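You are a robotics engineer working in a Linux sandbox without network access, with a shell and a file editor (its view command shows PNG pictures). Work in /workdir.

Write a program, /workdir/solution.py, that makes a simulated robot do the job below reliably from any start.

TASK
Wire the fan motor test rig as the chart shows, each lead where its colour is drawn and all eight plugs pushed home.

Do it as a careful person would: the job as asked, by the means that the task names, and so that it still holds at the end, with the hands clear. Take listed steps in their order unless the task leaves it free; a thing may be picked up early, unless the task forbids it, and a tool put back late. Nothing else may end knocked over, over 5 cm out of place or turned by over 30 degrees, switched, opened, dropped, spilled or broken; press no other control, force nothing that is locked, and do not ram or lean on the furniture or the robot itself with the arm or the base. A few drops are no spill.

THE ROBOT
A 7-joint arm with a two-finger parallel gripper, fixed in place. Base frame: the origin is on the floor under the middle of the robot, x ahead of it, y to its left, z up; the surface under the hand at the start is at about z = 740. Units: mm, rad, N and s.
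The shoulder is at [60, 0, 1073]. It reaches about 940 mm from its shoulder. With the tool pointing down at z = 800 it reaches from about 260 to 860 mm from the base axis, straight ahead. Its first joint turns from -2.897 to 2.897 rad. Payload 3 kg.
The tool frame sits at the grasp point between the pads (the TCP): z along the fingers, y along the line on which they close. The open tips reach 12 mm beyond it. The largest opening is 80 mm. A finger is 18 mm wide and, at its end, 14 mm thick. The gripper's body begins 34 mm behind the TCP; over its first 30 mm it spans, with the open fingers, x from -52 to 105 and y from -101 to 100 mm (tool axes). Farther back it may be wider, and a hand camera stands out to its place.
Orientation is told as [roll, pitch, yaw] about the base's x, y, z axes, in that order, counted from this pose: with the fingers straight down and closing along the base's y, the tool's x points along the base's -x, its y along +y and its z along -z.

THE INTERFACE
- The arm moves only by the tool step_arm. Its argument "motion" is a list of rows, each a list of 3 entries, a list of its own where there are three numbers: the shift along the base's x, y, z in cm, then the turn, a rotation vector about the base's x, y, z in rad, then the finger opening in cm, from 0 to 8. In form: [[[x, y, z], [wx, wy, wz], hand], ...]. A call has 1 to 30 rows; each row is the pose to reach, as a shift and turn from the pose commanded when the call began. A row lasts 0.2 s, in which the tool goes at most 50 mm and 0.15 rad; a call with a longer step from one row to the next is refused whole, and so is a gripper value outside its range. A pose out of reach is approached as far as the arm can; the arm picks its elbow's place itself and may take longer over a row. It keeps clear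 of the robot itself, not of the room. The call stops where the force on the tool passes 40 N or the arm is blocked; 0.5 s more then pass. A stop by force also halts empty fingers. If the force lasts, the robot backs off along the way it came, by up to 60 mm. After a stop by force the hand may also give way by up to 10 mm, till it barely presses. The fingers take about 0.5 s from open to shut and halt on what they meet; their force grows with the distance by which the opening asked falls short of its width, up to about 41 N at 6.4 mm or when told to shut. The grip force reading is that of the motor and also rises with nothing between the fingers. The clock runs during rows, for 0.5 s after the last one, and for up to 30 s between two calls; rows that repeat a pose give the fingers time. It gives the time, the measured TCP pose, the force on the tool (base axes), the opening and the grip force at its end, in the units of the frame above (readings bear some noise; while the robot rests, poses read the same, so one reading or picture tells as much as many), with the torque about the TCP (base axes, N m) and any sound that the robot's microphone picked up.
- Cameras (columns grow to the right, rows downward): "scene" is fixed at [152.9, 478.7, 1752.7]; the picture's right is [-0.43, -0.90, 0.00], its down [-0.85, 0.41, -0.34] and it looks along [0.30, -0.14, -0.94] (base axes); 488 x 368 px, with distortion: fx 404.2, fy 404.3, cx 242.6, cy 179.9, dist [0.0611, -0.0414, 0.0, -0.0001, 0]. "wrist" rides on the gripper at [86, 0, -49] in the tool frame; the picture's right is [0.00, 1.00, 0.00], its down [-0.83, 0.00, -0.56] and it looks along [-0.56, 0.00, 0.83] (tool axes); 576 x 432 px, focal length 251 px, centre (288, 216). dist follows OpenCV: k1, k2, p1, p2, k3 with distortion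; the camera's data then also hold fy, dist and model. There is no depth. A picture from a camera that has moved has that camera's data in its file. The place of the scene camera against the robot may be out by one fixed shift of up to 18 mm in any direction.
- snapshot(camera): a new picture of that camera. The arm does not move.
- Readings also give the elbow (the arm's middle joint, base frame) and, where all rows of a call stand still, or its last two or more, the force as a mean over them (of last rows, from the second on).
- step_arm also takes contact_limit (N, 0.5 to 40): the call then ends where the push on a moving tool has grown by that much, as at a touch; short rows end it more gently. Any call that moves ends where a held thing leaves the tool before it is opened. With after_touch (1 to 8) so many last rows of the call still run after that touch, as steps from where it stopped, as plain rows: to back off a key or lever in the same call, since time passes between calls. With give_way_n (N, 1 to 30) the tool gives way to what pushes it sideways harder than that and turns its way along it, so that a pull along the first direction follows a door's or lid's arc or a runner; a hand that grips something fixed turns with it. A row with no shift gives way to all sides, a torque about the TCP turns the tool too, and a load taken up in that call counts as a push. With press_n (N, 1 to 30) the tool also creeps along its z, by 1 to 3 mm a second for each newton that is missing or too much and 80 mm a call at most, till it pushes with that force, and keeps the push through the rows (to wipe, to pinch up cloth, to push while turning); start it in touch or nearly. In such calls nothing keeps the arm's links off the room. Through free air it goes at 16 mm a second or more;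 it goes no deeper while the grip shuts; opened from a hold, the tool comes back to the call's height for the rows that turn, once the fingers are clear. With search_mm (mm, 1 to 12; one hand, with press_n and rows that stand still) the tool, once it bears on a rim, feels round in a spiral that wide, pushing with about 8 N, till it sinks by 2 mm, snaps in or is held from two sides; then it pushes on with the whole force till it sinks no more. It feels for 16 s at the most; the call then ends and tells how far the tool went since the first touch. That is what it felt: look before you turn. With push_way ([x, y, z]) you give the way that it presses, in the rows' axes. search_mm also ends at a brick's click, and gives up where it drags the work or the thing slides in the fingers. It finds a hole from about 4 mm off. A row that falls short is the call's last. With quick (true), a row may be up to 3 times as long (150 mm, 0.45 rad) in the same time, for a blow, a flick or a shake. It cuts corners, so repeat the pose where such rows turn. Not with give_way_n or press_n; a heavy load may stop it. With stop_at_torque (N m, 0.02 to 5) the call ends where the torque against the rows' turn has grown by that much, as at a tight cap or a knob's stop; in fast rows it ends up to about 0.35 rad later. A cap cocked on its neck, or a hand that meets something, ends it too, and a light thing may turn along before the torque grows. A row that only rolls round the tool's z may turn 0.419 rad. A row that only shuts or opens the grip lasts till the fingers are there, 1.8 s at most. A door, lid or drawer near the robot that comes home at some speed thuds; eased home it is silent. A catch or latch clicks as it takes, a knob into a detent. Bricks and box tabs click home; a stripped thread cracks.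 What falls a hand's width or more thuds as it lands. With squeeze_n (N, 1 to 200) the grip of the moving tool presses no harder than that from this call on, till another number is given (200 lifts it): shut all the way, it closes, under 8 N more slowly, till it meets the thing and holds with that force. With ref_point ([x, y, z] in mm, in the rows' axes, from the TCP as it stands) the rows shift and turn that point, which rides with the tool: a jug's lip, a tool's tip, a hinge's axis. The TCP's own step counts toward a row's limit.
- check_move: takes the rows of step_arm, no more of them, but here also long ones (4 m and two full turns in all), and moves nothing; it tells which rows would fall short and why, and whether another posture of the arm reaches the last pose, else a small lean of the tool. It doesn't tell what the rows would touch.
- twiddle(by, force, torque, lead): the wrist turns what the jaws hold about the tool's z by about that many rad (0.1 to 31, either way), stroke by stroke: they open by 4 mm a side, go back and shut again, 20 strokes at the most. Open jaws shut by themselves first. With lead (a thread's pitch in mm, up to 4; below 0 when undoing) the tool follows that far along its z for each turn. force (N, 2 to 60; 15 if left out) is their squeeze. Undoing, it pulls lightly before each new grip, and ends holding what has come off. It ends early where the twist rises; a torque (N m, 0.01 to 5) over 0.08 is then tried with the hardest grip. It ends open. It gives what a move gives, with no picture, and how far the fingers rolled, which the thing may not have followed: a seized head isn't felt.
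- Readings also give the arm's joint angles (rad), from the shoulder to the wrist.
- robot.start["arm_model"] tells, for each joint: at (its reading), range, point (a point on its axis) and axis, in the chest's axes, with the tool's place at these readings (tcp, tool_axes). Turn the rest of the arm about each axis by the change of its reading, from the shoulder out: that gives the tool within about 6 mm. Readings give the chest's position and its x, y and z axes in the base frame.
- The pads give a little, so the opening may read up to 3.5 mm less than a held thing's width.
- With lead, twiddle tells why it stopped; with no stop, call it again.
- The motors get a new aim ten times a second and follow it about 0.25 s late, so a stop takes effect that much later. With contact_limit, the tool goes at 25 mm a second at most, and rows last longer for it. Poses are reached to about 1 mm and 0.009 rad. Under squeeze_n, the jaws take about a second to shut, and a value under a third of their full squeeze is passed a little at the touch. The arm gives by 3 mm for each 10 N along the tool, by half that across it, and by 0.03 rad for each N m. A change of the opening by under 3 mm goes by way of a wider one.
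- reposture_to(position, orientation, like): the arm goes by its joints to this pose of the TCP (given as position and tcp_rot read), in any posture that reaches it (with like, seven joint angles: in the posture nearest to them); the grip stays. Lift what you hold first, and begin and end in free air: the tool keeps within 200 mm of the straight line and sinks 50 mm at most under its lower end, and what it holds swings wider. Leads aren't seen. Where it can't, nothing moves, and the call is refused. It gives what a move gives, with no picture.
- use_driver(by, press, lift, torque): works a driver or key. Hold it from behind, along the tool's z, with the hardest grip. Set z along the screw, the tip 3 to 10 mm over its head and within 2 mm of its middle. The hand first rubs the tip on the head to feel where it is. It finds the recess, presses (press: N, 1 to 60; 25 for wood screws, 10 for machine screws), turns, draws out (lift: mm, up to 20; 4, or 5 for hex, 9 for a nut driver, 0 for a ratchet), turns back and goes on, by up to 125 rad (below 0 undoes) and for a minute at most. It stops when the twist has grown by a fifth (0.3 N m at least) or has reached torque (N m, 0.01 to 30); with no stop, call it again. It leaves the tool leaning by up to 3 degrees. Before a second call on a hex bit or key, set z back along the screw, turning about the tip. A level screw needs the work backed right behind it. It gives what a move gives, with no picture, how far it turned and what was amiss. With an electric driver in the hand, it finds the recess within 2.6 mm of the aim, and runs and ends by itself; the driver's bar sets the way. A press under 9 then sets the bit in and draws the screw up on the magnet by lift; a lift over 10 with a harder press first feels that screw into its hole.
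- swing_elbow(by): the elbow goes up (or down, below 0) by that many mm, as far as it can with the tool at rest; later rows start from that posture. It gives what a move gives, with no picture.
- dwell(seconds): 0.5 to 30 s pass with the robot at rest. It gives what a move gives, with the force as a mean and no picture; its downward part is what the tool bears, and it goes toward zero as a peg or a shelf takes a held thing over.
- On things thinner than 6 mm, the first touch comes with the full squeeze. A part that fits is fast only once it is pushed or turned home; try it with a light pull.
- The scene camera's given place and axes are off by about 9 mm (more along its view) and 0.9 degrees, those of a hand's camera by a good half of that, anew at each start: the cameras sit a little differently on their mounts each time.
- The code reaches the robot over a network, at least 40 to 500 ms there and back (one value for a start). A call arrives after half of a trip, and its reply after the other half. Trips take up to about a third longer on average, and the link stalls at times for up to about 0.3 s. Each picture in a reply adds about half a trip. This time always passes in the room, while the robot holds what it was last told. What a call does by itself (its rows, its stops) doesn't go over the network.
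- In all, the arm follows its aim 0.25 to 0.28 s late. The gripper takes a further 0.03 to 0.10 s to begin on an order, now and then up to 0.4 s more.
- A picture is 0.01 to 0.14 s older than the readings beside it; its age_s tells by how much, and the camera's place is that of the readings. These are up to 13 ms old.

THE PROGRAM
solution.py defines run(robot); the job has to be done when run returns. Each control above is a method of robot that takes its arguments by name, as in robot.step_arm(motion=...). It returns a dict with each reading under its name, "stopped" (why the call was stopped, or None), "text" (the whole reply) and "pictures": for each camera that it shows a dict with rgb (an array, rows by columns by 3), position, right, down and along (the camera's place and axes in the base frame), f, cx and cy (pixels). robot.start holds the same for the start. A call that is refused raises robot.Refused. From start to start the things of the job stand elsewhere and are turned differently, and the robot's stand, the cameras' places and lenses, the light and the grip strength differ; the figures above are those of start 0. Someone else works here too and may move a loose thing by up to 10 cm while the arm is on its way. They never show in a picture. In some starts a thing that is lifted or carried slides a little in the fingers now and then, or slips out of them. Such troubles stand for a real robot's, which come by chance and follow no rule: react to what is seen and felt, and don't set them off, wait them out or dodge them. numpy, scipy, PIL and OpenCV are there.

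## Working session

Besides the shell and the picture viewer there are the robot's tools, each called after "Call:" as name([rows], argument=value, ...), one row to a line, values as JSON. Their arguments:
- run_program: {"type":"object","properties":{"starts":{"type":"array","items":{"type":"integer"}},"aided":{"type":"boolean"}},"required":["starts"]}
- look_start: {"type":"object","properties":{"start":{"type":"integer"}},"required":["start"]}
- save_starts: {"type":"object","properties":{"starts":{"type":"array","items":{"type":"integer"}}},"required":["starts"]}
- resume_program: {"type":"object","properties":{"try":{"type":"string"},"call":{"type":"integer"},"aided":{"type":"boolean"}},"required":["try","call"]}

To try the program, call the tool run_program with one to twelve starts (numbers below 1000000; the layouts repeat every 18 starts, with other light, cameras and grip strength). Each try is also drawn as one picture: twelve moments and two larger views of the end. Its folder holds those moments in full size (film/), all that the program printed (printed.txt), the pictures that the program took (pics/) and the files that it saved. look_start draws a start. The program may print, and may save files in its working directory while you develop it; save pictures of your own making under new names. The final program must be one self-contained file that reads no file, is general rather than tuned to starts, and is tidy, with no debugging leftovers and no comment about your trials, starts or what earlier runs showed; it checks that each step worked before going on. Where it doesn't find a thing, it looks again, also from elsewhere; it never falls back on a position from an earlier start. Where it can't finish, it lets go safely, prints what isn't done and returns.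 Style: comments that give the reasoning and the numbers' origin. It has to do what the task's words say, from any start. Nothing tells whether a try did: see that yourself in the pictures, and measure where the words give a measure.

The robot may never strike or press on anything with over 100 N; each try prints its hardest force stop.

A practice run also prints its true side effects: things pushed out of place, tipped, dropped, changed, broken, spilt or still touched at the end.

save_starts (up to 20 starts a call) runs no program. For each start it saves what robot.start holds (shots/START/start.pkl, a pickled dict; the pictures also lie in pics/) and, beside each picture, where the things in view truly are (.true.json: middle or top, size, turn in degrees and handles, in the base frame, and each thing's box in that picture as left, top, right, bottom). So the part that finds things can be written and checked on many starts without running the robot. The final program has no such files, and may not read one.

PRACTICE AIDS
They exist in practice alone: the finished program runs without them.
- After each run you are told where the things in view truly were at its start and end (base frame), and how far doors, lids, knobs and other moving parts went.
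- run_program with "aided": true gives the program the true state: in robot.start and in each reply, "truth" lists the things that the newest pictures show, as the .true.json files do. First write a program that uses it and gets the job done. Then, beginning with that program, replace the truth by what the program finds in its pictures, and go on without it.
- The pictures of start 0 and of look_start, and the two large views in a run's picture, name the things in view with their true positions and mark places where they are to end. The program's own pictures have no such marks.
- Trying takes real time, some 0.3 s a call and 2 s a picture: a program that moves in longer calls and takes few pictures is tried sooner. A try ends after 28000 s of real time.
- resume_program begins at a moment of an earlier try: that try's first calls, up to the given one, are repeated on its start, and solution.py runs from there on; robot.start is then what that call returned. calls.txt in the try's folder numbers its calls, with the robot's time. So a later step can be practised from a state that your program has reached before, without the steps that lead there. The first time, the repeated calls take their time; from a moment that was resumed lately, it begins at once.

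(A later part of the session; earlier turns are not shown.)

```bash
cd /workdir && head -c 29000 src/i_job.py
```

```text
CRUISE = 150.0                             # the TCP's height for crossing plugs, switch and motor
PARK = np.array([-230.0, 60.0, 280.0])     # high over the middle of the open table
# Where the camera stands for a survey: place, heading and pitch in degrees. One row looks at the
# boxes' tops, one from the front, and one from behind, down into the gap between rail and boxes.
TOP_ROW = [((-190, y, 290), 0, -12) for y in (240, 80, -80, -230)]
FRONT_ROW = [((-250, -300, 250), -15, 10)] + [((-240, y, 250), 0, 10) for y in (-150, 0, 150, 300)] + [((-190, 380, 250), 0, 0)]
BACK_ROW = [((-45, y, 240), 165 + y / 12, 22) for y in (360, 210, 70, -70, -200, -320)]
# The pads give, so a plug reads 13 mm by its sides and up to 19 by its edges, a cable about 2.
PLUG_WIDTHS, CABLE_WIDTHS = (11.5, 20.0), (0.7, 6.0)
FINGERTIP = 12.3                           # beyond the TCP, measured by touching the table
TABLE_LOW, TABLE_HIGH = np.array([-300.0, -470.0, 2.0]), np.array([150.0, 470.0, 124.0])


class Stuck(Exception):
    """The job can't be carried on."""


def raised(p, height):
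    return np.array([p[0], p[1], max(p[2], height)])


def camera_pose(place, heading, pitch):
    R = tool_axes(np.radians(heading), np.radians(pitch))
    return place - R @ CAMERA_AT, R


class Job:
    def __init__(self, robot):
        self.robot, self.arm, self.scene = robot, Arm(robot), Scene()
        self.wiring, self.views = {}, {}
        self.failures, self.detours = [], Counter()

    def planner(self):
        return Planner(self.arm, self.scene, self.wiring, self.failures, self.detours)

    # ----- getting about

    def unrolling(self, p, R):
        """From a pose with the forearm turned over, the way to an upright hand over the open table."""
        arm = self.arm
        if abs(arm.forearm_roll(p, R)) < 1.6:
            return []
        at, half = np.array([-120, np.clip(p[1], -170, 330), CRUISE + 25]), arm.half_rolled(p, R)
        return [(at, half), (at, arm.upright(at, half, at))]

    def route(self, p, R):
        """The shortest of a few ways to a pose that keeps clear of the wall, the chart and the rig."""
        arm = self.arm

        def room(poses):
            points, axes = (np.array(column) for column in zip(*poses))
            return np.minimum(*FIXED.clearance(points, axes, arm.opening)).min()

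        def inward(q):
            return np.array([min(q[0], -150), np.clip(q[1], -260, 330), max(q[2], CRUISE + 30)])

        leaving, arriving = self.unrolling(arm.p, arm.R), [(p, R)] + self.unrolling(p, R)
        first, last = ([(arm.p, arm.R)] + leaving)[-1], arriving[-1]
        a, b = inward(first[0]), inward(last[0])
        ways = ([], [(a, first[1])], [(b, last[1])], [(a, first[1]), (b, last[1])],
                [(a, arm.upright(*first, a)), (b, arm.upright(*last, b))])
        need = min(20, room([first, last]) - 1)
        way = next((way for way in ways if room(arm.steps(way + [last], 15, 0.1, first)) > need), ways[-1])
        return leaving + way + arriving[::-1]

    def travel(self, p, R, **options):
        """Bring the empty hand to a pose, by way of the cruising height."""
        arm = self.arm
        for _ in range(2):
            self.rise()
            if arm.go(*self.route(raised(p, CRUISE), R), (p, R), **options):
                return True
            self.unwind()
        return False

    def rise(self):
        arm = self.arm
        if arm.p[2] < CRUISE - 25:
            arm.go((raised(arm.p, CRUISE - 15), arm.R))

    def clear_away(self):
        """Lift the empty hand off the rig, and undo what the last step did to the arm's posture."""
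        self.rise()
        self.arm.go(*self.unrolling(self.arm.p, self.arm.R))
        if self.arm.wound:
            self.unwind()

    def unwind(self):
        """Give the arm a fresh posture, away from the rig."""
        arm = self.arm
        self.rise()
        arm.go(*self.route(PARK, arm.upright(arm.p, arm.R, PARK)))
        arm.unwind(PARK)

    # ----- looking

    def pictures(self, poses):
        self.arm.opening = 80.0
        return [self.arm.picture() for p, R in poses if self.travel(p, R, rest=2)]

    def spot(self):
        """Spot the rig in the first pictures, or else in new ones with the hand lifted and turned."""
        arm, pictures = self.arm, self.robot.start["pictures"]
        for heading in (0.8, -0.8, 1.6, None):
            score, rig = max((spot_rig(View(picture)) for picture in pictures.values()), key=lambda found: found[0])
            if score > 0.25:
                return rig
            if heading is None:
                raise Stuck("the rig was not found")
            arm.go((raised(arm.p, TABLE_Z + 400), tool_axes(heading)), rest=2)
            pictures = {name: self.robot.snapshot(camera=name)["pictures"][name] for name in ("scene", "wrist")}

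    def locate(self):
        """Find the rig, then calibrate the hand's camera on it during a first survey."""
        arm = self.arm
        arm.use(self.spot())
        for y in (0, 80, -80):
            above = self.pictures([camera_pose((-250, y, 380), 0, 10)])
            for view in above:
                headings = arm.rig.pose[3] + np.radians(np.arange(-6, 6.1, 0.5))
                arm.use(match_rig(view.place(arm.mount, Rig(0, 0, 0, 0)), arm.rig.t, 60, headings, 2.0)[1])
            self.visit(TOP_ROW + FRONT_ROW)
            aside = self.pictures([camera_pose((-110, 150, 240), 90, 10)])
            self.visit(BACK_ROW)
            rig, mount, agree = calibrate([*above, *aside, *self.views.values()], arm.rig, arm.mount)
            # These views show some 100 marks; a fit to the wrong place agrees with a handful.
            if agree > 50:
                arm.mount = mount
                arm.use(rig)
                return self.scene.update([read_colours(view, 80.0) for view in self.views.values()], TABLE_LOW, TABLE_HIGH)
        raise Stuck("the rig's sockets were not made out")

    def read_wiring(self):
        """Read the chart from high enough for the fingers to be out of the way."""
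        for (x, z, pitch), y in product([(-200, 430, -20), (-150, 390, -28)], (40, 140, -60)):
            for view in self.pictures([camera_pose((x, y, z), 0, pitch)]):
                self.wiring = read_chart(view) or {}
                if self.wiring:
                    return
        raise Stuck("the chart could not be read")

    def visit(self, stations):
        for station in stations:
            self.views.pop(station, None)
            for view in self.pictures([camera_pose(*station)]):
                self.views[station] = view

    def survey(self, y_low=-470, y_high=470):
        """Look over the table again between these limits."""
        stations = [s for s in TOP_ROW + FRONT_ROW + BACK_ROW if y_low - 130 < s[0][1] < y_high + 130]
        if self.arm.angles(self.arm.p, self.arm.R)[0] > np.pi / 2:
            stations.reverse()
        self.visit(stations)
        views = [read_colours(self.views[station], 80.0) for station in stations if station in self.views]
        low, high = TABLE_LOW.copy(), TABLE_HIGH.copy()
        low[1], high[1] = max(y_low, low[1]), min(y_high, high[1])
        # Black on black is hard to see, so a finger decides whether a plug has come out.
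        if not all([self.press_home(socket) for socket in self.scene.unseen(views, low[1], high[1])]):
            return self.survey()
        self.scene.update(views, low, high)

    def look_closely(self, point):
        """Look at one place from three more sides, the hand standing as near above it as there is room."""
        arm, poses = self.arm, []
        shifts = lattice(np.arange(-120, 1, 15), np.arange(-60, 121, 15), [0])
        for heading in (-60, 15, 95):
            R = np.repeat([tool_axes(np.radians(heading), np.radians(8))], len(shifts), 0)
            p = raised(point + 90 * UP, CRUISE - 10) + shifts + 15 * R[0, :, 0] * [-1, -1, 0]
            cost = (np.linalg.norm(shifts, axis=1) + 1000 * (np.minimum(*FIXED.clearance(p, R, 80.0)) < 15)
                    + 1000 * (arm.strain(p, R) > 0.7))
            if cost.min() < 1000:
                poses.append((p[np.argmin(cost)], R[0]))
        if arm.angles(arm.p, arm.R)[0] > 1.0:
            poses.reverse()
        views = [read_colours(view, 80.0) for view in self.pictures(poses)]
        views += [view for view in self.views.values() if abs(view.t[1] - point[1]) < 170]
        centre = np.round(point / CELL) * CELL
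        self.scene.update(views, np.maximum(centre - [70, 70, 1000], TABLE_LOW),
                          np.minimum(centre + [70, 70, 1000], TABLE_HIGH))

    def sees(self, colour, points):
        """Whether a new picture shows this colour at these points."""
        view = read_colours(self.arm.picture(), self.arm.width)
        # Gloss and shadow hide much of a black lead, so some of the points have to do.
        votes = sample(cv2.dilate(view.votes, np.ones((9, 9), "u1")), view.project(points[None]))[0]
        seen = in_sight(view, points)
        return (votes[seen, COLOURS.index(colour)] > -0.2).sum() >= 0.25 * seen.sum()

    def check_hold(self, step):
        """Whether the plug still shows between the fingers. If it has slid across the camera's
        line of sight, which is all that one picture can tell, the hold is set right."""
        arm = self.arm
        arm.go(rest=2)
        if not PLUG_WIDTHS[0] < arm.width < PLUG_WIDTHS[1]:
            return False
        view = read_colours(arm.picture(), arm.width)
        view.hand[:], view.floor[:] = False, 0
        R = arm.R @ step.hold[1].T
        centre = arm.p - R @ step.hold[0]
        across = unit(np.cross(arm.R[:, 1], centre - view.t))
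        belief = np.diag([10.0] * 3 + [100.0] * 3)
        belief[:3, :3] -= 9.94 * np.outer(across, across)
        # Gloss can fake an edge, so a pose farther off has to fit clearly better.
        plug = max((fit_plug(Plug(step.colour, centre + slid * across, R), [view], belief) for slid in (0, -6, 6)),
                   key=lambda fit: fit.quality - 0.025 * np.linalg.norm(fit.centre - centre))
        if plug.quality > 0.5 and np.linalg.norm(plug.centre - centre) > 2.5:
            centre = plug.centre
            step.hold = ((arm.p - centre) @ R, step.hold[1])
        body = centre + lattice(np.linspace(-12, 10, 5), [-4.5, 4.5], [-4.5, 4.5]) @ R.T
        return COLOURS[np.argmax(sample(view.tint, view.project(body)).mean(0))] == step.colour

    # ----- taking hold and letting go

    def take(self, step, opening, marks):
        """Come down on a grasp, if the marks still show the lead there, and shut the fingers."""
        arm = self.arm
        arm.opening = opening
        if not self.travel(raised(step.p + 45 * UP, CRUISE), step.R):
            return False
        if not arm.can([(step.p, step.R)]):
            self.unwind()
            if not (self.travel(raised(step.p + 45 * UP, CRUISE), step.R) and arm.can([(step.p, step.R)])):
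                return False
        if not (arm.go((step.p + 45 * UP, step.R), step=20, rest=2) and self.sees(step.colour, marks)):
            return False
        if arm.go((step.p + 6 * UP, step.R), contact_limit=6):
            arm.go((step.p, step.R), step=1.5, rest=1, contact_limit=4)
        # A cable under a fingertip stops it 4 mm early, which may still do.
        if np.linalg.norm(arm.p - step.p) > 5:
            return False
        arm.grip(0.0)
        return True

    def carry(self, *poses, limit=8):
        """Move with a lead in the hand. A snag ends the move, and the hand goes back till the pull is gone."""
        arm = self.arm
        way = [(arm.p, arm.R)] + arm.steps(poses, 10, 0.1)
        if arm.go(*poses, step=20, contact_limit=limit):
            return True
        passed = np.argmin([np.linalg.norm(p - arm.p) + 50 * np.linalg.norm(R - arm.R) for p, R in way])
        arm.go(way[max(passed - 2, 0)], step=10)
        return False

    def carry_to(self, places, way_to):
        """Carry the held plug to the first of these places that the arm can get to."""
        arm = self.arm
        if not self.carry((raised(arm.p, CRUISE - 25), arm.R)):
            return None
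        for place in places[:12]:
            way, last = way_to(place)
            if arm.can(way + last):
                return place if self.carry(*way) else None
        return None

    def release(self, opening):
        arm = self.arm
        arm.grip(opening)
        # A hand that leans far draws back first, or a finger would lift the cable that lies across it.
        back = arm.p - 70 * ramp(-arm.R[2, 2], 0.7, 0.55) * arm.R[:, 2]
        if min(self.scene.firm().clearance(back, arm.R, opening)) < 0:
            back = arm.p
        arm.go((back, arm.R), (raised(back + 30 * UP, CRUISE - 15), arm.R), step=15)

    def set_down(self):
        """Lower what is held, where the hand is, and let go of it."""
        arm, firm = self.arm, self.scene.firm()
        drop = min(min(firm.clearance(arm.p, arm.R, PLUG_OPENING)) - 6, firm.above(arm.p, wide=True) - 25)
        low = arm.p - max(drop, 0) * UP
        # A cable that goes slack ends the move like a touch does, but doesn't push upwards.
        for _ in range(3):
            if arm.go((low, arm.R), contact_limit=4) or arm.force[2] > 1.5:
                break
        self.release(PLUG_OPENING)

    def pick_plug(self, step):
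        arm = self.arm
        step.plug.proud = False
        if not self.take(step, PLUG_OPENING, step.plug.at(np.linspace(-10, 14, 7), 0, 0)):
            return False
        # Where the fingers stopped early, they hold the plug higher up.
        short = (arm.p - step.p)[2] * step.R[2] * [1, 0, 1]
        step.hold = (step.hold[0] + step.hold[1] @ short, step.hold[1])
        # A socket lets go at about 8 N.
        limit = 20 if step.plug.in_hole() else 8
        if not (PLUG_WIDTHS[0] < arm.width < PLUG_WIDTHS[1] and self.carry((arm.p + 25 * UP, arm.R), limit=limit)
                and self.check_hold(step)):
            arm.go((step.p + 2 * UP, step.R), contact_limit=4)
            self.release(PLUG_OPENING)
            return False
        self.scene.loose.remove(step.plug)
        return True

    def lay_plug(self, step):
        """Lay the held plug on the open table and let go of it."""
        arm = self.arm
        berth = arm.width > PLUG_WIDTHS[0] and self.carry_to(self.planner().berths(step), lambda berth: (
            self.route(raised(berth.p, CRUISE - 30), berth.R) + [(berth.p + 25 * UP, berth.R)], [(berth.p, berth.R)]))
        if not berth:
            self.set_down()
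            return False
        if berth.taut:
            self.draw_taut(step.end.other)
        arm.go((berth.p, berth.R), step=3, contact_limit=3)
        self.release(PLUG_OPENING)
        return True

    def draw_taut(self, anchor):
        """Pull the held plug away from its lead's socket, sideways and too lightly to loosen that, and come back."""
        arm, firm = self.arm, self.scene.firm()
        start, away = (arm.p, arm.R), (arm.p - anchor) * [1, 1, 0]
        way = arm.steps([(anchor * [1, 1, 0] + (LEAD_LENGTH + 30) * unit(away) + arm.p[2] * UP, arm.R)], 10, 1)
        way = list(takewhile(lambda pose: min(firm.clearance(*pose, arm.width)) > 4 and arm.strain(*pose) < 1, way))
        if way:
            arm.go(way[-1], step=2, contact_limit=2.5)
            arm.go(start, step=10)

    # ----- the three kinds of step

    def lay_out(self, step):
        return self.pick_plug(step) and self.lay_plug(step)

    def connect(self, step):
        if not self.pick_plug(step):
            return False
        connected = self.insert(step)
        if not self.arm.opening:
            self.lay_plug(step)
        return connected

    def insert(self, step):
        """Carry the held plug to its socket, feel the pin in and push it home."""
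        arm, hover = self.arm, (PIN_LENGTH + 28) * UP
        seats = self.planner().seats(step.hold, step.socket, self.scene.firm(), arm.angles(arm.p, arm.R)[0])
        # Coming from the front keeps the cable from winding round plugs that are in.
        seat = self.carry_to(seats, lambda seat: (
            self.route(seat.p + hover + [-90, 0, 5], seat.R) + [(seat.p + hover, seat.R)], [(seat.p, seat.R)]))
        if seat and (step.socket in self.scene.pinched or self.scene.covered(step.socket, but=step.colour)):
            self.sweep(seat.p + PIN_LENGTH * UP, seat.R)
        if not (seat and self.check_hold(step)):
            return False
        # The pads fix the pin across them, so it can only be off along them: turned about
        # the grip, or shifted. The search finds a hole from 4 mm off, so tries are 7 mm apart.
        across = seat.R[:, 1]
        for side in (0, 1, -1):
            frame = turn(side * np.radians(3) * across) @ seat.frame
            tip = SOCKETS[step.socket] + 7 * side * np.cross(across, -UP)
            p, R = carried(tip - (HALF[0] + PIN_LENGTH) * frame[:, 0], frame, step.hold)
            if not (min(FIXED.clearance(p - PIN_LENGTH * UP, R, arm.width)) > 0 and arm.width > PLUG_WIDTHS[0]
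                    and self.carry((p + 12 * UP, R))):
                return False
            arm.shift(-20 * UP, step=1.5, contact_limit=2)
            # The socket's spring takes up to 25 N, too much for a pin that is still on the rim.
            snapped = arm.press(15, search=5) or (arm.p[2] < p[2] - 5 and arm.press(28))
            arm.press(1)
            # With no snap, a pin that resists a light pull is in all the same.
            if snapped or not arm.go((raised(arm.p, p[2] + 12), arm.R), step=3, contact_limit=5):
                self.release(arm.width + 10)
                self.scene.seated[step.socket] = Plug(step.colour, SOCKETS[step.socket] + HALF[0] * UP, seat.frame)
                return self.press_home(step.socket)
        return False

    def sweep(self, p, R):
        """Brush cables off a socket with the held plug's pin, which is at the socket's mouth in this pose."""
        arm, firm = self.arm, self.scene.firm()
        for stroke in np.array([[0, 20, 0], [0, -20, 0], [20, 0, 0], [-40, 0, 0]]):
            start = p - 7 * unit(stroke)
            if min(min(firm.clearance(q, R, arm.width)) for q in (start, p + stroke / 2, p + stroke)) > 2:
                arm.go((raised(arm.p, p[2] + 22), R), (start + 22 * UP, R), (start + 8 * UP, R), step=10)
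                arm.shift(-12 * UP, step=1, contact_limit=2)
                arm.shift(1.5 * UP)
                arm.shift(p - start + stroke, step=2, contact_limit=3)
        arm.go((raised(arm.p, p[2] + 28), R), (p + 28 * UP, R), step=10)

    def press_home(self, socket):
        """Push on a plug's tail with the shut fingers. The height tells whether it is home;
        if not, the plug counts as loose again."""
        arm, R = self.arm, tool_axes(0)
        home = SOCKETS[socket] + (2 * HALF[0] + FINGERTIP) * UP
        self.clear_away()
        arm.opening = 0.0
        if self.travel(home + (PIN_LENGTH + 8) * UP, R):
            arm.picture()
            # The arm gives by 3 mm for each 10 N, so 9 mm too deep make about 25 N.
            arm.go((home + 3 * UP, R), step=3, contact_limit=25)
            arm.go((home - 9 * UP, R), step=1, rest=2, contact_limit=25)
            arm.press(4)
            arm.picture()
        height = arm.p[2] - home[2]
        self.rise()
        arm.opening = PLUG_OPENING
        # A cable under the plug's body keeps it 3 to 4 mm up, even if the socket has snapped.
        if -4 < height < 1.8:
            return True
        plug = self.scene.seated.pop(socket)
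        if 0 < height < PIN_LENGTH:
            plug.centre, plug.proud, plug.sure = plug.centre + height * UP, True, 1.0
            self.scene.loose.append(plug)
            self.scene.pinched.add(socket)
        return False

    def arc_over(self, point):
        """A way up that gets no farther from a point, as far as there is room. A plug that jams
        when it is pulled along the table still comes out upwards."""
        arm, firm = self.arm, self.scene.firm()
        apart = arm.p - point
        angles = np.linspace(np.arcsin(unit(apart)[2]), np.pi / 2, 9)[1:]
        arc = [(point + (np.linalg.norm(apart) - 3) * (np.cos(a) * unit(apart * [1, 1, 0]) + np.sin(a) * UP), arm.R) for a in angles]
        arc = [(arm.p, arm.R), *takewhile(lambda pose: min(firm.clearance(*pose, 12.0)) > 4, arc)]
        return arc + [(raised(arc[-1][0], CRUISE - 40), arm.R)]

    def fetch(self, step):
        arm, end = self.arm, step.end
        marks = end.cable.beads[np.linalg.norm(end.cable.beads - step.at, axis=1) < 15]
        if not self.take(step, CABLE_OPENING, marks):
            return False
        if not CABLE_WIDTHS[0] < arm.width < CABLE_WIDTHS[1]:
            self.release(CABLE_OPENING + 5)
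            return False

        def within_tether(point):
            """The point, lowered as far as the lead's other end demands, but not among the plugs."""
            spare = max(step.tether ** 2 - ((point - end.other)[:2] ** 2).sum(), 0)
            return np.array([*point[:2], min(point[2], max(end.other[2] + np.sqrt(spare), CRUISE - 30))])

        # The plug comes out best straight upwards, and then hangs clear of the boxes.
        height = step.hang + 2 * HALF[0] + BOX_TOP
        top = np.array([min(end.at[0], max(arm.p[0], 0)), max(end.at[1], min(arm.p[1], -340)), height])
        top = end.other + (top - end.other) * min(1, step.tether / np.linalg.norm(top - end.other))
        top = raised(top, CRUISE - 30)
        if min(FIXED.clearance(top, arm.R, 0.0)) < 15:
            top[:2] = arm.p[:2]
        # A seated plug comes out at 6 to 8 N; the pull only gets harder than that if nothing else helps.
        limit = np.clip(2 * self.detours[step.colour] - 1, 5, 15)
        laid = self.carry((raised(arm.p + 12 * UP, 90), arm.R), (raised(top, arm.p[2] + 20), arm.R), limit=limit)
        if not laid and arm.p[2] < CRUISE - 40 and arm.width > CABLE_WIDTHS[0]:
            self.carry(*self.arc_over(end.at), (top, arm.R), limit=limit)
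        # If the lead goes taut on the way up, it may still slide out towards the front.
        if arm.p[2] > CRUISE - 40 and arm.width > CABLE_WIDTHS[0]:
            R, over = arm.upright(arm.p, arm.R, step.spot), within_tether(step.spot + min(height, arm.p[2]) * UP)
            laid = self.carry(*self.route(over, R), (np.minimum(over, step.spot + (step.hang + 20) * UP), R),
                              (step.rest + 30 * UP, R), limit=limit)
        self.set_down()
        return laid

    # ----- the job

    def survey_lead(self, colour, *more):
        """Survey the stretch of the table where a lead was last seen, and these y as well."""
        ys = np.r_[self.scene.clouds[colour][:, 1], more]
        self.survey(CELL * (ys.min() // CELL) - 100, CELL * (ys.max() // CELL) + 100)

    def next_step(self):
        """Choose a step, and look closely at its place. None if the closer look didn't bear it out."""
        rough = self.planner().choose()
        if rough is None:
            self.failures.clear()
            self.survey()
            return None
        self.look_closely(rough.at)
        if not (np.linalg.norm(self.scene.clouds[rough.colour] - rough.at, axis=1) < 10).any():
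            self.survey_lead(rough.colour, rough.at[1])
        else:
            step = self.planner().choose(rough)
            if step and np.linalg.norm(step.at - rough.at) < 55:
                return step
        self.failures.append((rough.p, rough.R))
        return None

    def all_home(self):
        """Once all plugs are in, press each again: later work may have tugged at it."""
        if len(self.scene.seated) == len(SOCKETS) and not all([self.press_home(k) for k in range(len(SOCKETS))]):
            self.survey()
        return len(self.scene.seated) == len(SOCKETS)

    def work(self):
        self.locate()
        self.read_wiring()
        for _ in range(100):
            if self.all_home():
                return
            step = self.next_step()
            if step is None:
                continue
            done = getattr(self, step.kind)(step)
            if not done or step.kind != "connect":
                self.failures.append((step.p, step.R))
            self.detours[step.colour] = 0 if done and step.kind == "connect" else self.detours[step.colour] + 1
            if not self.arm.opening:
                self.release(PLUG_OPENING)
            y = self.arm.p[1]
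            self.clear_away()
            self.survey_lead(step.colour, y)
        raise Stuck("the attempts are used up")

    def finish(self):
        """Let go of whatever is held, and take the hand away from the rig."""
        if not self.arm.opening and self.arm.width > CABLE_WIDTHS[0]:
            self.set_down()
        if self.views:
            self.arm.opening = PLUG_OPENING
            self.travel(PARK, tool_axes(0))


def run(robot):
    job = Job(robot)
    try:
        job.work()
        print("All eight plugs are home:", {colour: [SOCKET_NAMES[k] for k in pair] for colour, pair in job.wiring.items()})
    except (Stuck, robot.Refused) as reason:
        print(f"Not done, because {reason}. No plug is home in:",
              ", ".join(name for k, name in enumerate(SOCKET_NAMES) if k not in job.scene.seated))
    finally:
        job.finish()
```

```bash
cd /workdir && tail -c +29001 src/i_job.py; cat src/z_debug.py
```

```text
import time as _time, pickle as _pickle, traceback as _tb
np.set_printoptions(precision=1, suppress=True, linewidth=200)
_T0=_time.time(); _LOG=[]; _J=[None]; _N=[0]; _TRUTH={}; _OUT=open('log.txt','w'); _RT={}
_BGR=dict(red=(40,40,255),yellow=(0,210,230),blue=(255,110,30),black=(0,0,0))
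def _say(*a):
    j=_J[0]; print('[%d %.0fs]'%(_N[0],j.arm.reply.get('time',0) if j else 0),*a,file=_OUT,flush=True)
class _Robot:
    def __init__(s,r): s._r=r; s.start=r.start; s.Refused=r.Refused
    def __getattr__(s,n):
        f=getattr(s._r,n)
        def g(**k):
            t=_time.time(); r=f(**k); _N[0]+=1; e=_RT.setdefault(n,[0,0]); e[0]+=1; e[1]+=_time.time()-t
            if r.get('truth'): _TRUTH['t']=r['truth']
            if n=='step_arm' and (r['stopped'] or 'heard' in r['text']) and 'press_n' not in k:
                _say('   stop:','CONTACT' if 'changed by as much' in (r['stopped'] or '') else (r['stopped'] or '')[:70],r.get('heard',''),'F',r['force'],'w',r['grip_width'])
            if n=='check_move' and 'would fall short' in r: _say('   check:',r['text'][:300].replace('\n',' '))
            return r
        return g
def _desc(s):
    if not s: return '-'
    arm=_J[0].arm
    h,t,_=arm.angles(s.p,s.R); o='%s %s c%.1f at%s h%d t%d'%(s.kind,s.colour,s.cost,np.round(s.at).astype(int),np.degrees(h),np.degrees(np.linalg.norm(t)))
    if s.kind!='fetch': o+=' a%d q%.2f s%.1f'%(round(np.degrees(slant_of(s.hold))),s.plug.quality,s.plug.sure)
    if s.kind=='connect': o+=' sock%d'%s.socket
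    if s.kind=='fetch': o+=' hang%d(hid%d) end%s pz%.1f spot%s'%(s.hang,s.end.hidden,np.round(s.end.at).astype(int),s.p[2],s.spot[:2])
    return o
def _true(colour):
    rig=_J[0].arm.rig
    return [((np.array(o['centre'])-[*rig.t[:2],740])@rig.R,o['tilt']) for o in _TRUTH.get('t',[]) if o['name'].startswith(colour) and 'plug' in o['name']]
def _err(plug):
    T=_true(plug.colour)
    if not T: return ''
    c,t=min(T,key=lambda x:np.linalg.norm(x[0]-plug.at(9,4.5,0)))
    return 'err%s dt%d'%(plug.at(9,4.5,0)-c,np.degrees(np.arccos(-plug.axis[2]))-t)
def _draw(j,step=None):
    im=np.full((460,950,3),235,'u1'); f=lambda p:tuple(int(x) for x in (475-p[1],155-p[0]))
    for n,b in SOLIDS.items():
        a=np.array(b).T; cv2.rectangle(im,f(a[0]),f(a[1]),(150,190,150),1)
    for y in SOCKET_Y: cv2.circle(im,f([0,y]),3,(150,190,150),1)
    for c,P in j.scene.clouds.items():
        P=P[np.argsort(P[:,2])]; k=np.minimum(P[:,2:]/130,.7); col=np.array(_BGR[c])*(1-k)+k*np.array((255,255,255) if c!='black' else (255,0,255))
        u,v=np.clip(475-P[:,1],0,948).astype(int),np.clip(155-P[:,0],0,458).astype(int)
        for a in (0,1):
            for b in (0,1): im[v+a,u+b]=col
    for p in j.scene.all_plugs():
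        col=(0,160,0) if p.known else (160,160,160)
        cv2.line(im,f(p.at(-17,0,0)),f(p.tip),col,2); cv2.line(im,f(p.at(6,0,0)),f(p.at(6,16,0)),col,2)
    if step:
        for sgn in (-1,1): cv2.line(im,f(step.p+step.R@[-9,sgn*12,5]),f(step.p+step.R@[9,sgn*12,5]),(255,0,255),3)
        to=step.spot if step.kind=='fetch' else SOCKETS[step.socket] if step.kind=='connect' else step.p
        cv2.arrowedLine(im,f(step.p),f(to),(255,0,255),1,tipLength=0.05)
        if step.kind=='fetch': cv2.line(im,f(to),f(step.rest),(255,0,255),1)
    cv2.putText(im,'%d %s'%(_N[0],step.kind if step else ''),(10,25),0,.8,(0,0,0),2)
    cv2.imwrite('plan%04d.png'%_N[0],im)
def _wrap(cls,name,before=None,after=None):
    f=getattr(cls,name)
    def g(s,*a,**k):
        if before: before(s,*a,**k)
        r=f(s,*a,**k)
        if after: after(s,r,*a,**k)
        return r
    setattr(cls,name,g)
_SUM=[]
def _state(j):
    return dict(rig=j.arm.rig.pose,mount=j.arm.mount,clouds={c:P.astype('i2') for c,P in j.scene.clouds.items()},failures=list(j.failures),detours=dict(j.detours),wiring=j.wiring,
      loose=[(p.colour,p.centre,p.R,p.quality,p.sure) for p in j.scene.loose],seated={k:(p.colour,p.centre,p.R,p.quality,p.sure) for k,p in j.scene.seated.items()})
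def _b(s,step):
    _say('STEP',_desc(step),_err(step.plug) if step.kind!='fetch' else ''); _draw(s,step); _LOG.append(('state',_N[0],_state(s))); _SUM.append('%s%s'%(step.kind[0].upper(),step.colour[:3]))
def _a(s,r,step):
    _say('  ->',r,'q',np.array(s.arm.reply['joint angles'])); _SUM[-1]+='' if r else '!%d'%_N[0]
for _n in ('fetch','lay_out','connect'): _wrap(Job,_n,_b,_a)
_wrap(Planner,'choose',None,lambda s,r,like=None:_say('rough' if like is None else 'fine ',_desc(r)) if like is None or r is None or np.linalg.norm(r.at-like.at)>55 else None)
_wrap(Job,'take',None,lambda s,r,step,*a:_say('  take',r,'w',s.arm.width,'off',s.arm.measured()[0]-step.p))
_wrap(Job,'unwind',lambda s:_say('  unwind',s.arm.p,np.array(s.arm.reply['joint angles'])))
_wrap(Job,'set_down',lambda s,*a:_say('  set_down',s.arm.p,'w',s.arm.width))
_wrap(Job,'sees',None,lambda s,r,*a:None if r else _say('  not seen'))
def _held(s,step):
    R=s.arm.R@step.hold[1].T; p=Plug(step.colour,s.arm.p-R@step.hold[0],R); T=_true(p.colour)
    if not T: return ''
    rig=s.arm.rig; o=min([o for o in _TRUTH['t'] if o['name'].startswith(p.colour) and 'plug' in o['name']],key=lambda o:np.linalg.norm((np.array(o['centre'])-[*rig.t[:2],740])@rig.R-p.centre))
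    return '%s dt%d'%(np.round((p.at(9,4.5,0)-(np.array(o['centre'])-[*rig.t[:2],740])@rig.R)@R).astype(int),np.degrees(np.arccos(-p.axis[2]))-o['tilt'])
_ck=Job.check_hold
def _h(s,step):
    h0=step.hold; r=_ck(s,step); h1=step.hold; step.hold=h0; e0=_held(s,step); step.hold=h1
    _say('  held',r,'w',s.arm.width,e0,'>',_held(s,step),'' if e0 else 'fix%s a%d'%(h1[0]-h0[0],np.degrees(slant_of(h1)-slant_of(h0))))
    _LOG.append(('held',_N[0],step.colour,h0,s.arm.width,_TRUTH.get('t'))); return r
Job.check_hold=_h
_wrap(Job,'insert',None,lambda s,r,step:_say('  insert',r))
_wrap(Job,'press_home',None,lambda s,r,k:_say('  HOME',k,r,_HH[0],'light %.1f'%_HH[1],'true',[round(float(c[2]),1) for c,t in sum((_true(c) for c in COLOURS),[]) if np.hypot(c[0],c[1]-SOCKET_Y[k])<12]))
_HH=[0,0]
_wrap(Job,'draw_taut',lambda s,*a:_say('  TAUT'))
_wrap(Job,'arc_over',lambda s,*a:_say('  ARC'))
_wrap(Job,'sweep',lambda s,*a:_say('  SWEEP'))
_wrap(Job,'lay_plug',None,lambda s,r,step:_say('  laid',r,np.round(s.arm.p[:2]),'h%d'%np.degrees(s.arm.angles(s.arm.p,s.arm.R)[0])))
_wrap(Job,'carry_to',None,lambda s,r,places,f:_say('  carry_to FAILED',len(places)) if not r else _say('  seat h%d c%.1f'%(np.degrees(s.arm.angles(r.p,r.R)[0]),r.cost)) if hasattr(r,'frame') else None)
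_wrap(Arm,'press',None,lambda s,r,f,**k:None if f<5 else _say('  P%d z%.1f F%d'%(f,s.p[2],s.reply['force'][2]),s.reply.get('heard',''),np.round(s.reply.get('the tool went since the first touch',[])).astype(int) if k else ''))
def _g(s,r,*poses,**k):
    if k.get('contact_limit')==25: _HH[0]='%.1f F%d'%(s.measured()[0][2]-98.3,s.reply['force'][2])
    if not r and not s.reply['stopped']: _say('   short',s.p,'wanted',poses[-1][0] if poses else None,np.array(s.reply['joint angles']))
_wrap(Arm,'go',None,_g)
_wrap(Arm,'picture',None,lambda s,r:(_LOG.append(('pic',_N[0],s.width)),_HH.__setitem__(1,s.p[2]-98.3)))
_wrap(Scene,'update',None,lambda s,r,views,low,high:_LOG.append(('update',_N[0],len(views),low,high,_TRUTH.get('t'))))
_wrap(Job,'read_wiring',None,lambda s,r:_say('wiring',s.wiring))
_cal=calibrate
def calibrate(*a):
    r=_cal(*a); _say('agree',r[2]); return r
_init=Job.__init__
def _i(s,robot): _init(s,robot); _J[0]=s
Job.__init__=_i
_CAP=[99,99]
_pl=Job.look_closely
def _lc(s,p):
    if len(_SUM)>=_CAP[0] or sum('!' in x for x in _SUM)>=_CAP[1]: raise Stuck('cap')
    return _pl(s,p)
Job.look_closely=_lc
_run=run
def run(robot):
    try: _run(_Robot(robot))
    except Exception: print(_tb.format_exc()[-900:])
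    j=_J[0]; _draw(j); _LOG.append(('state',_N[0],_state(j))); _pickle.dump(_LOG,open('log.pkl','wb'))
    _say(_RT,_time.process_time())
    print('seated',len(j.scene.seated),' '.join(_SUM),'| calls',_N[0],'sim %d real %d'%(j.arm.reply['time'],_time.time()-_T0))
```

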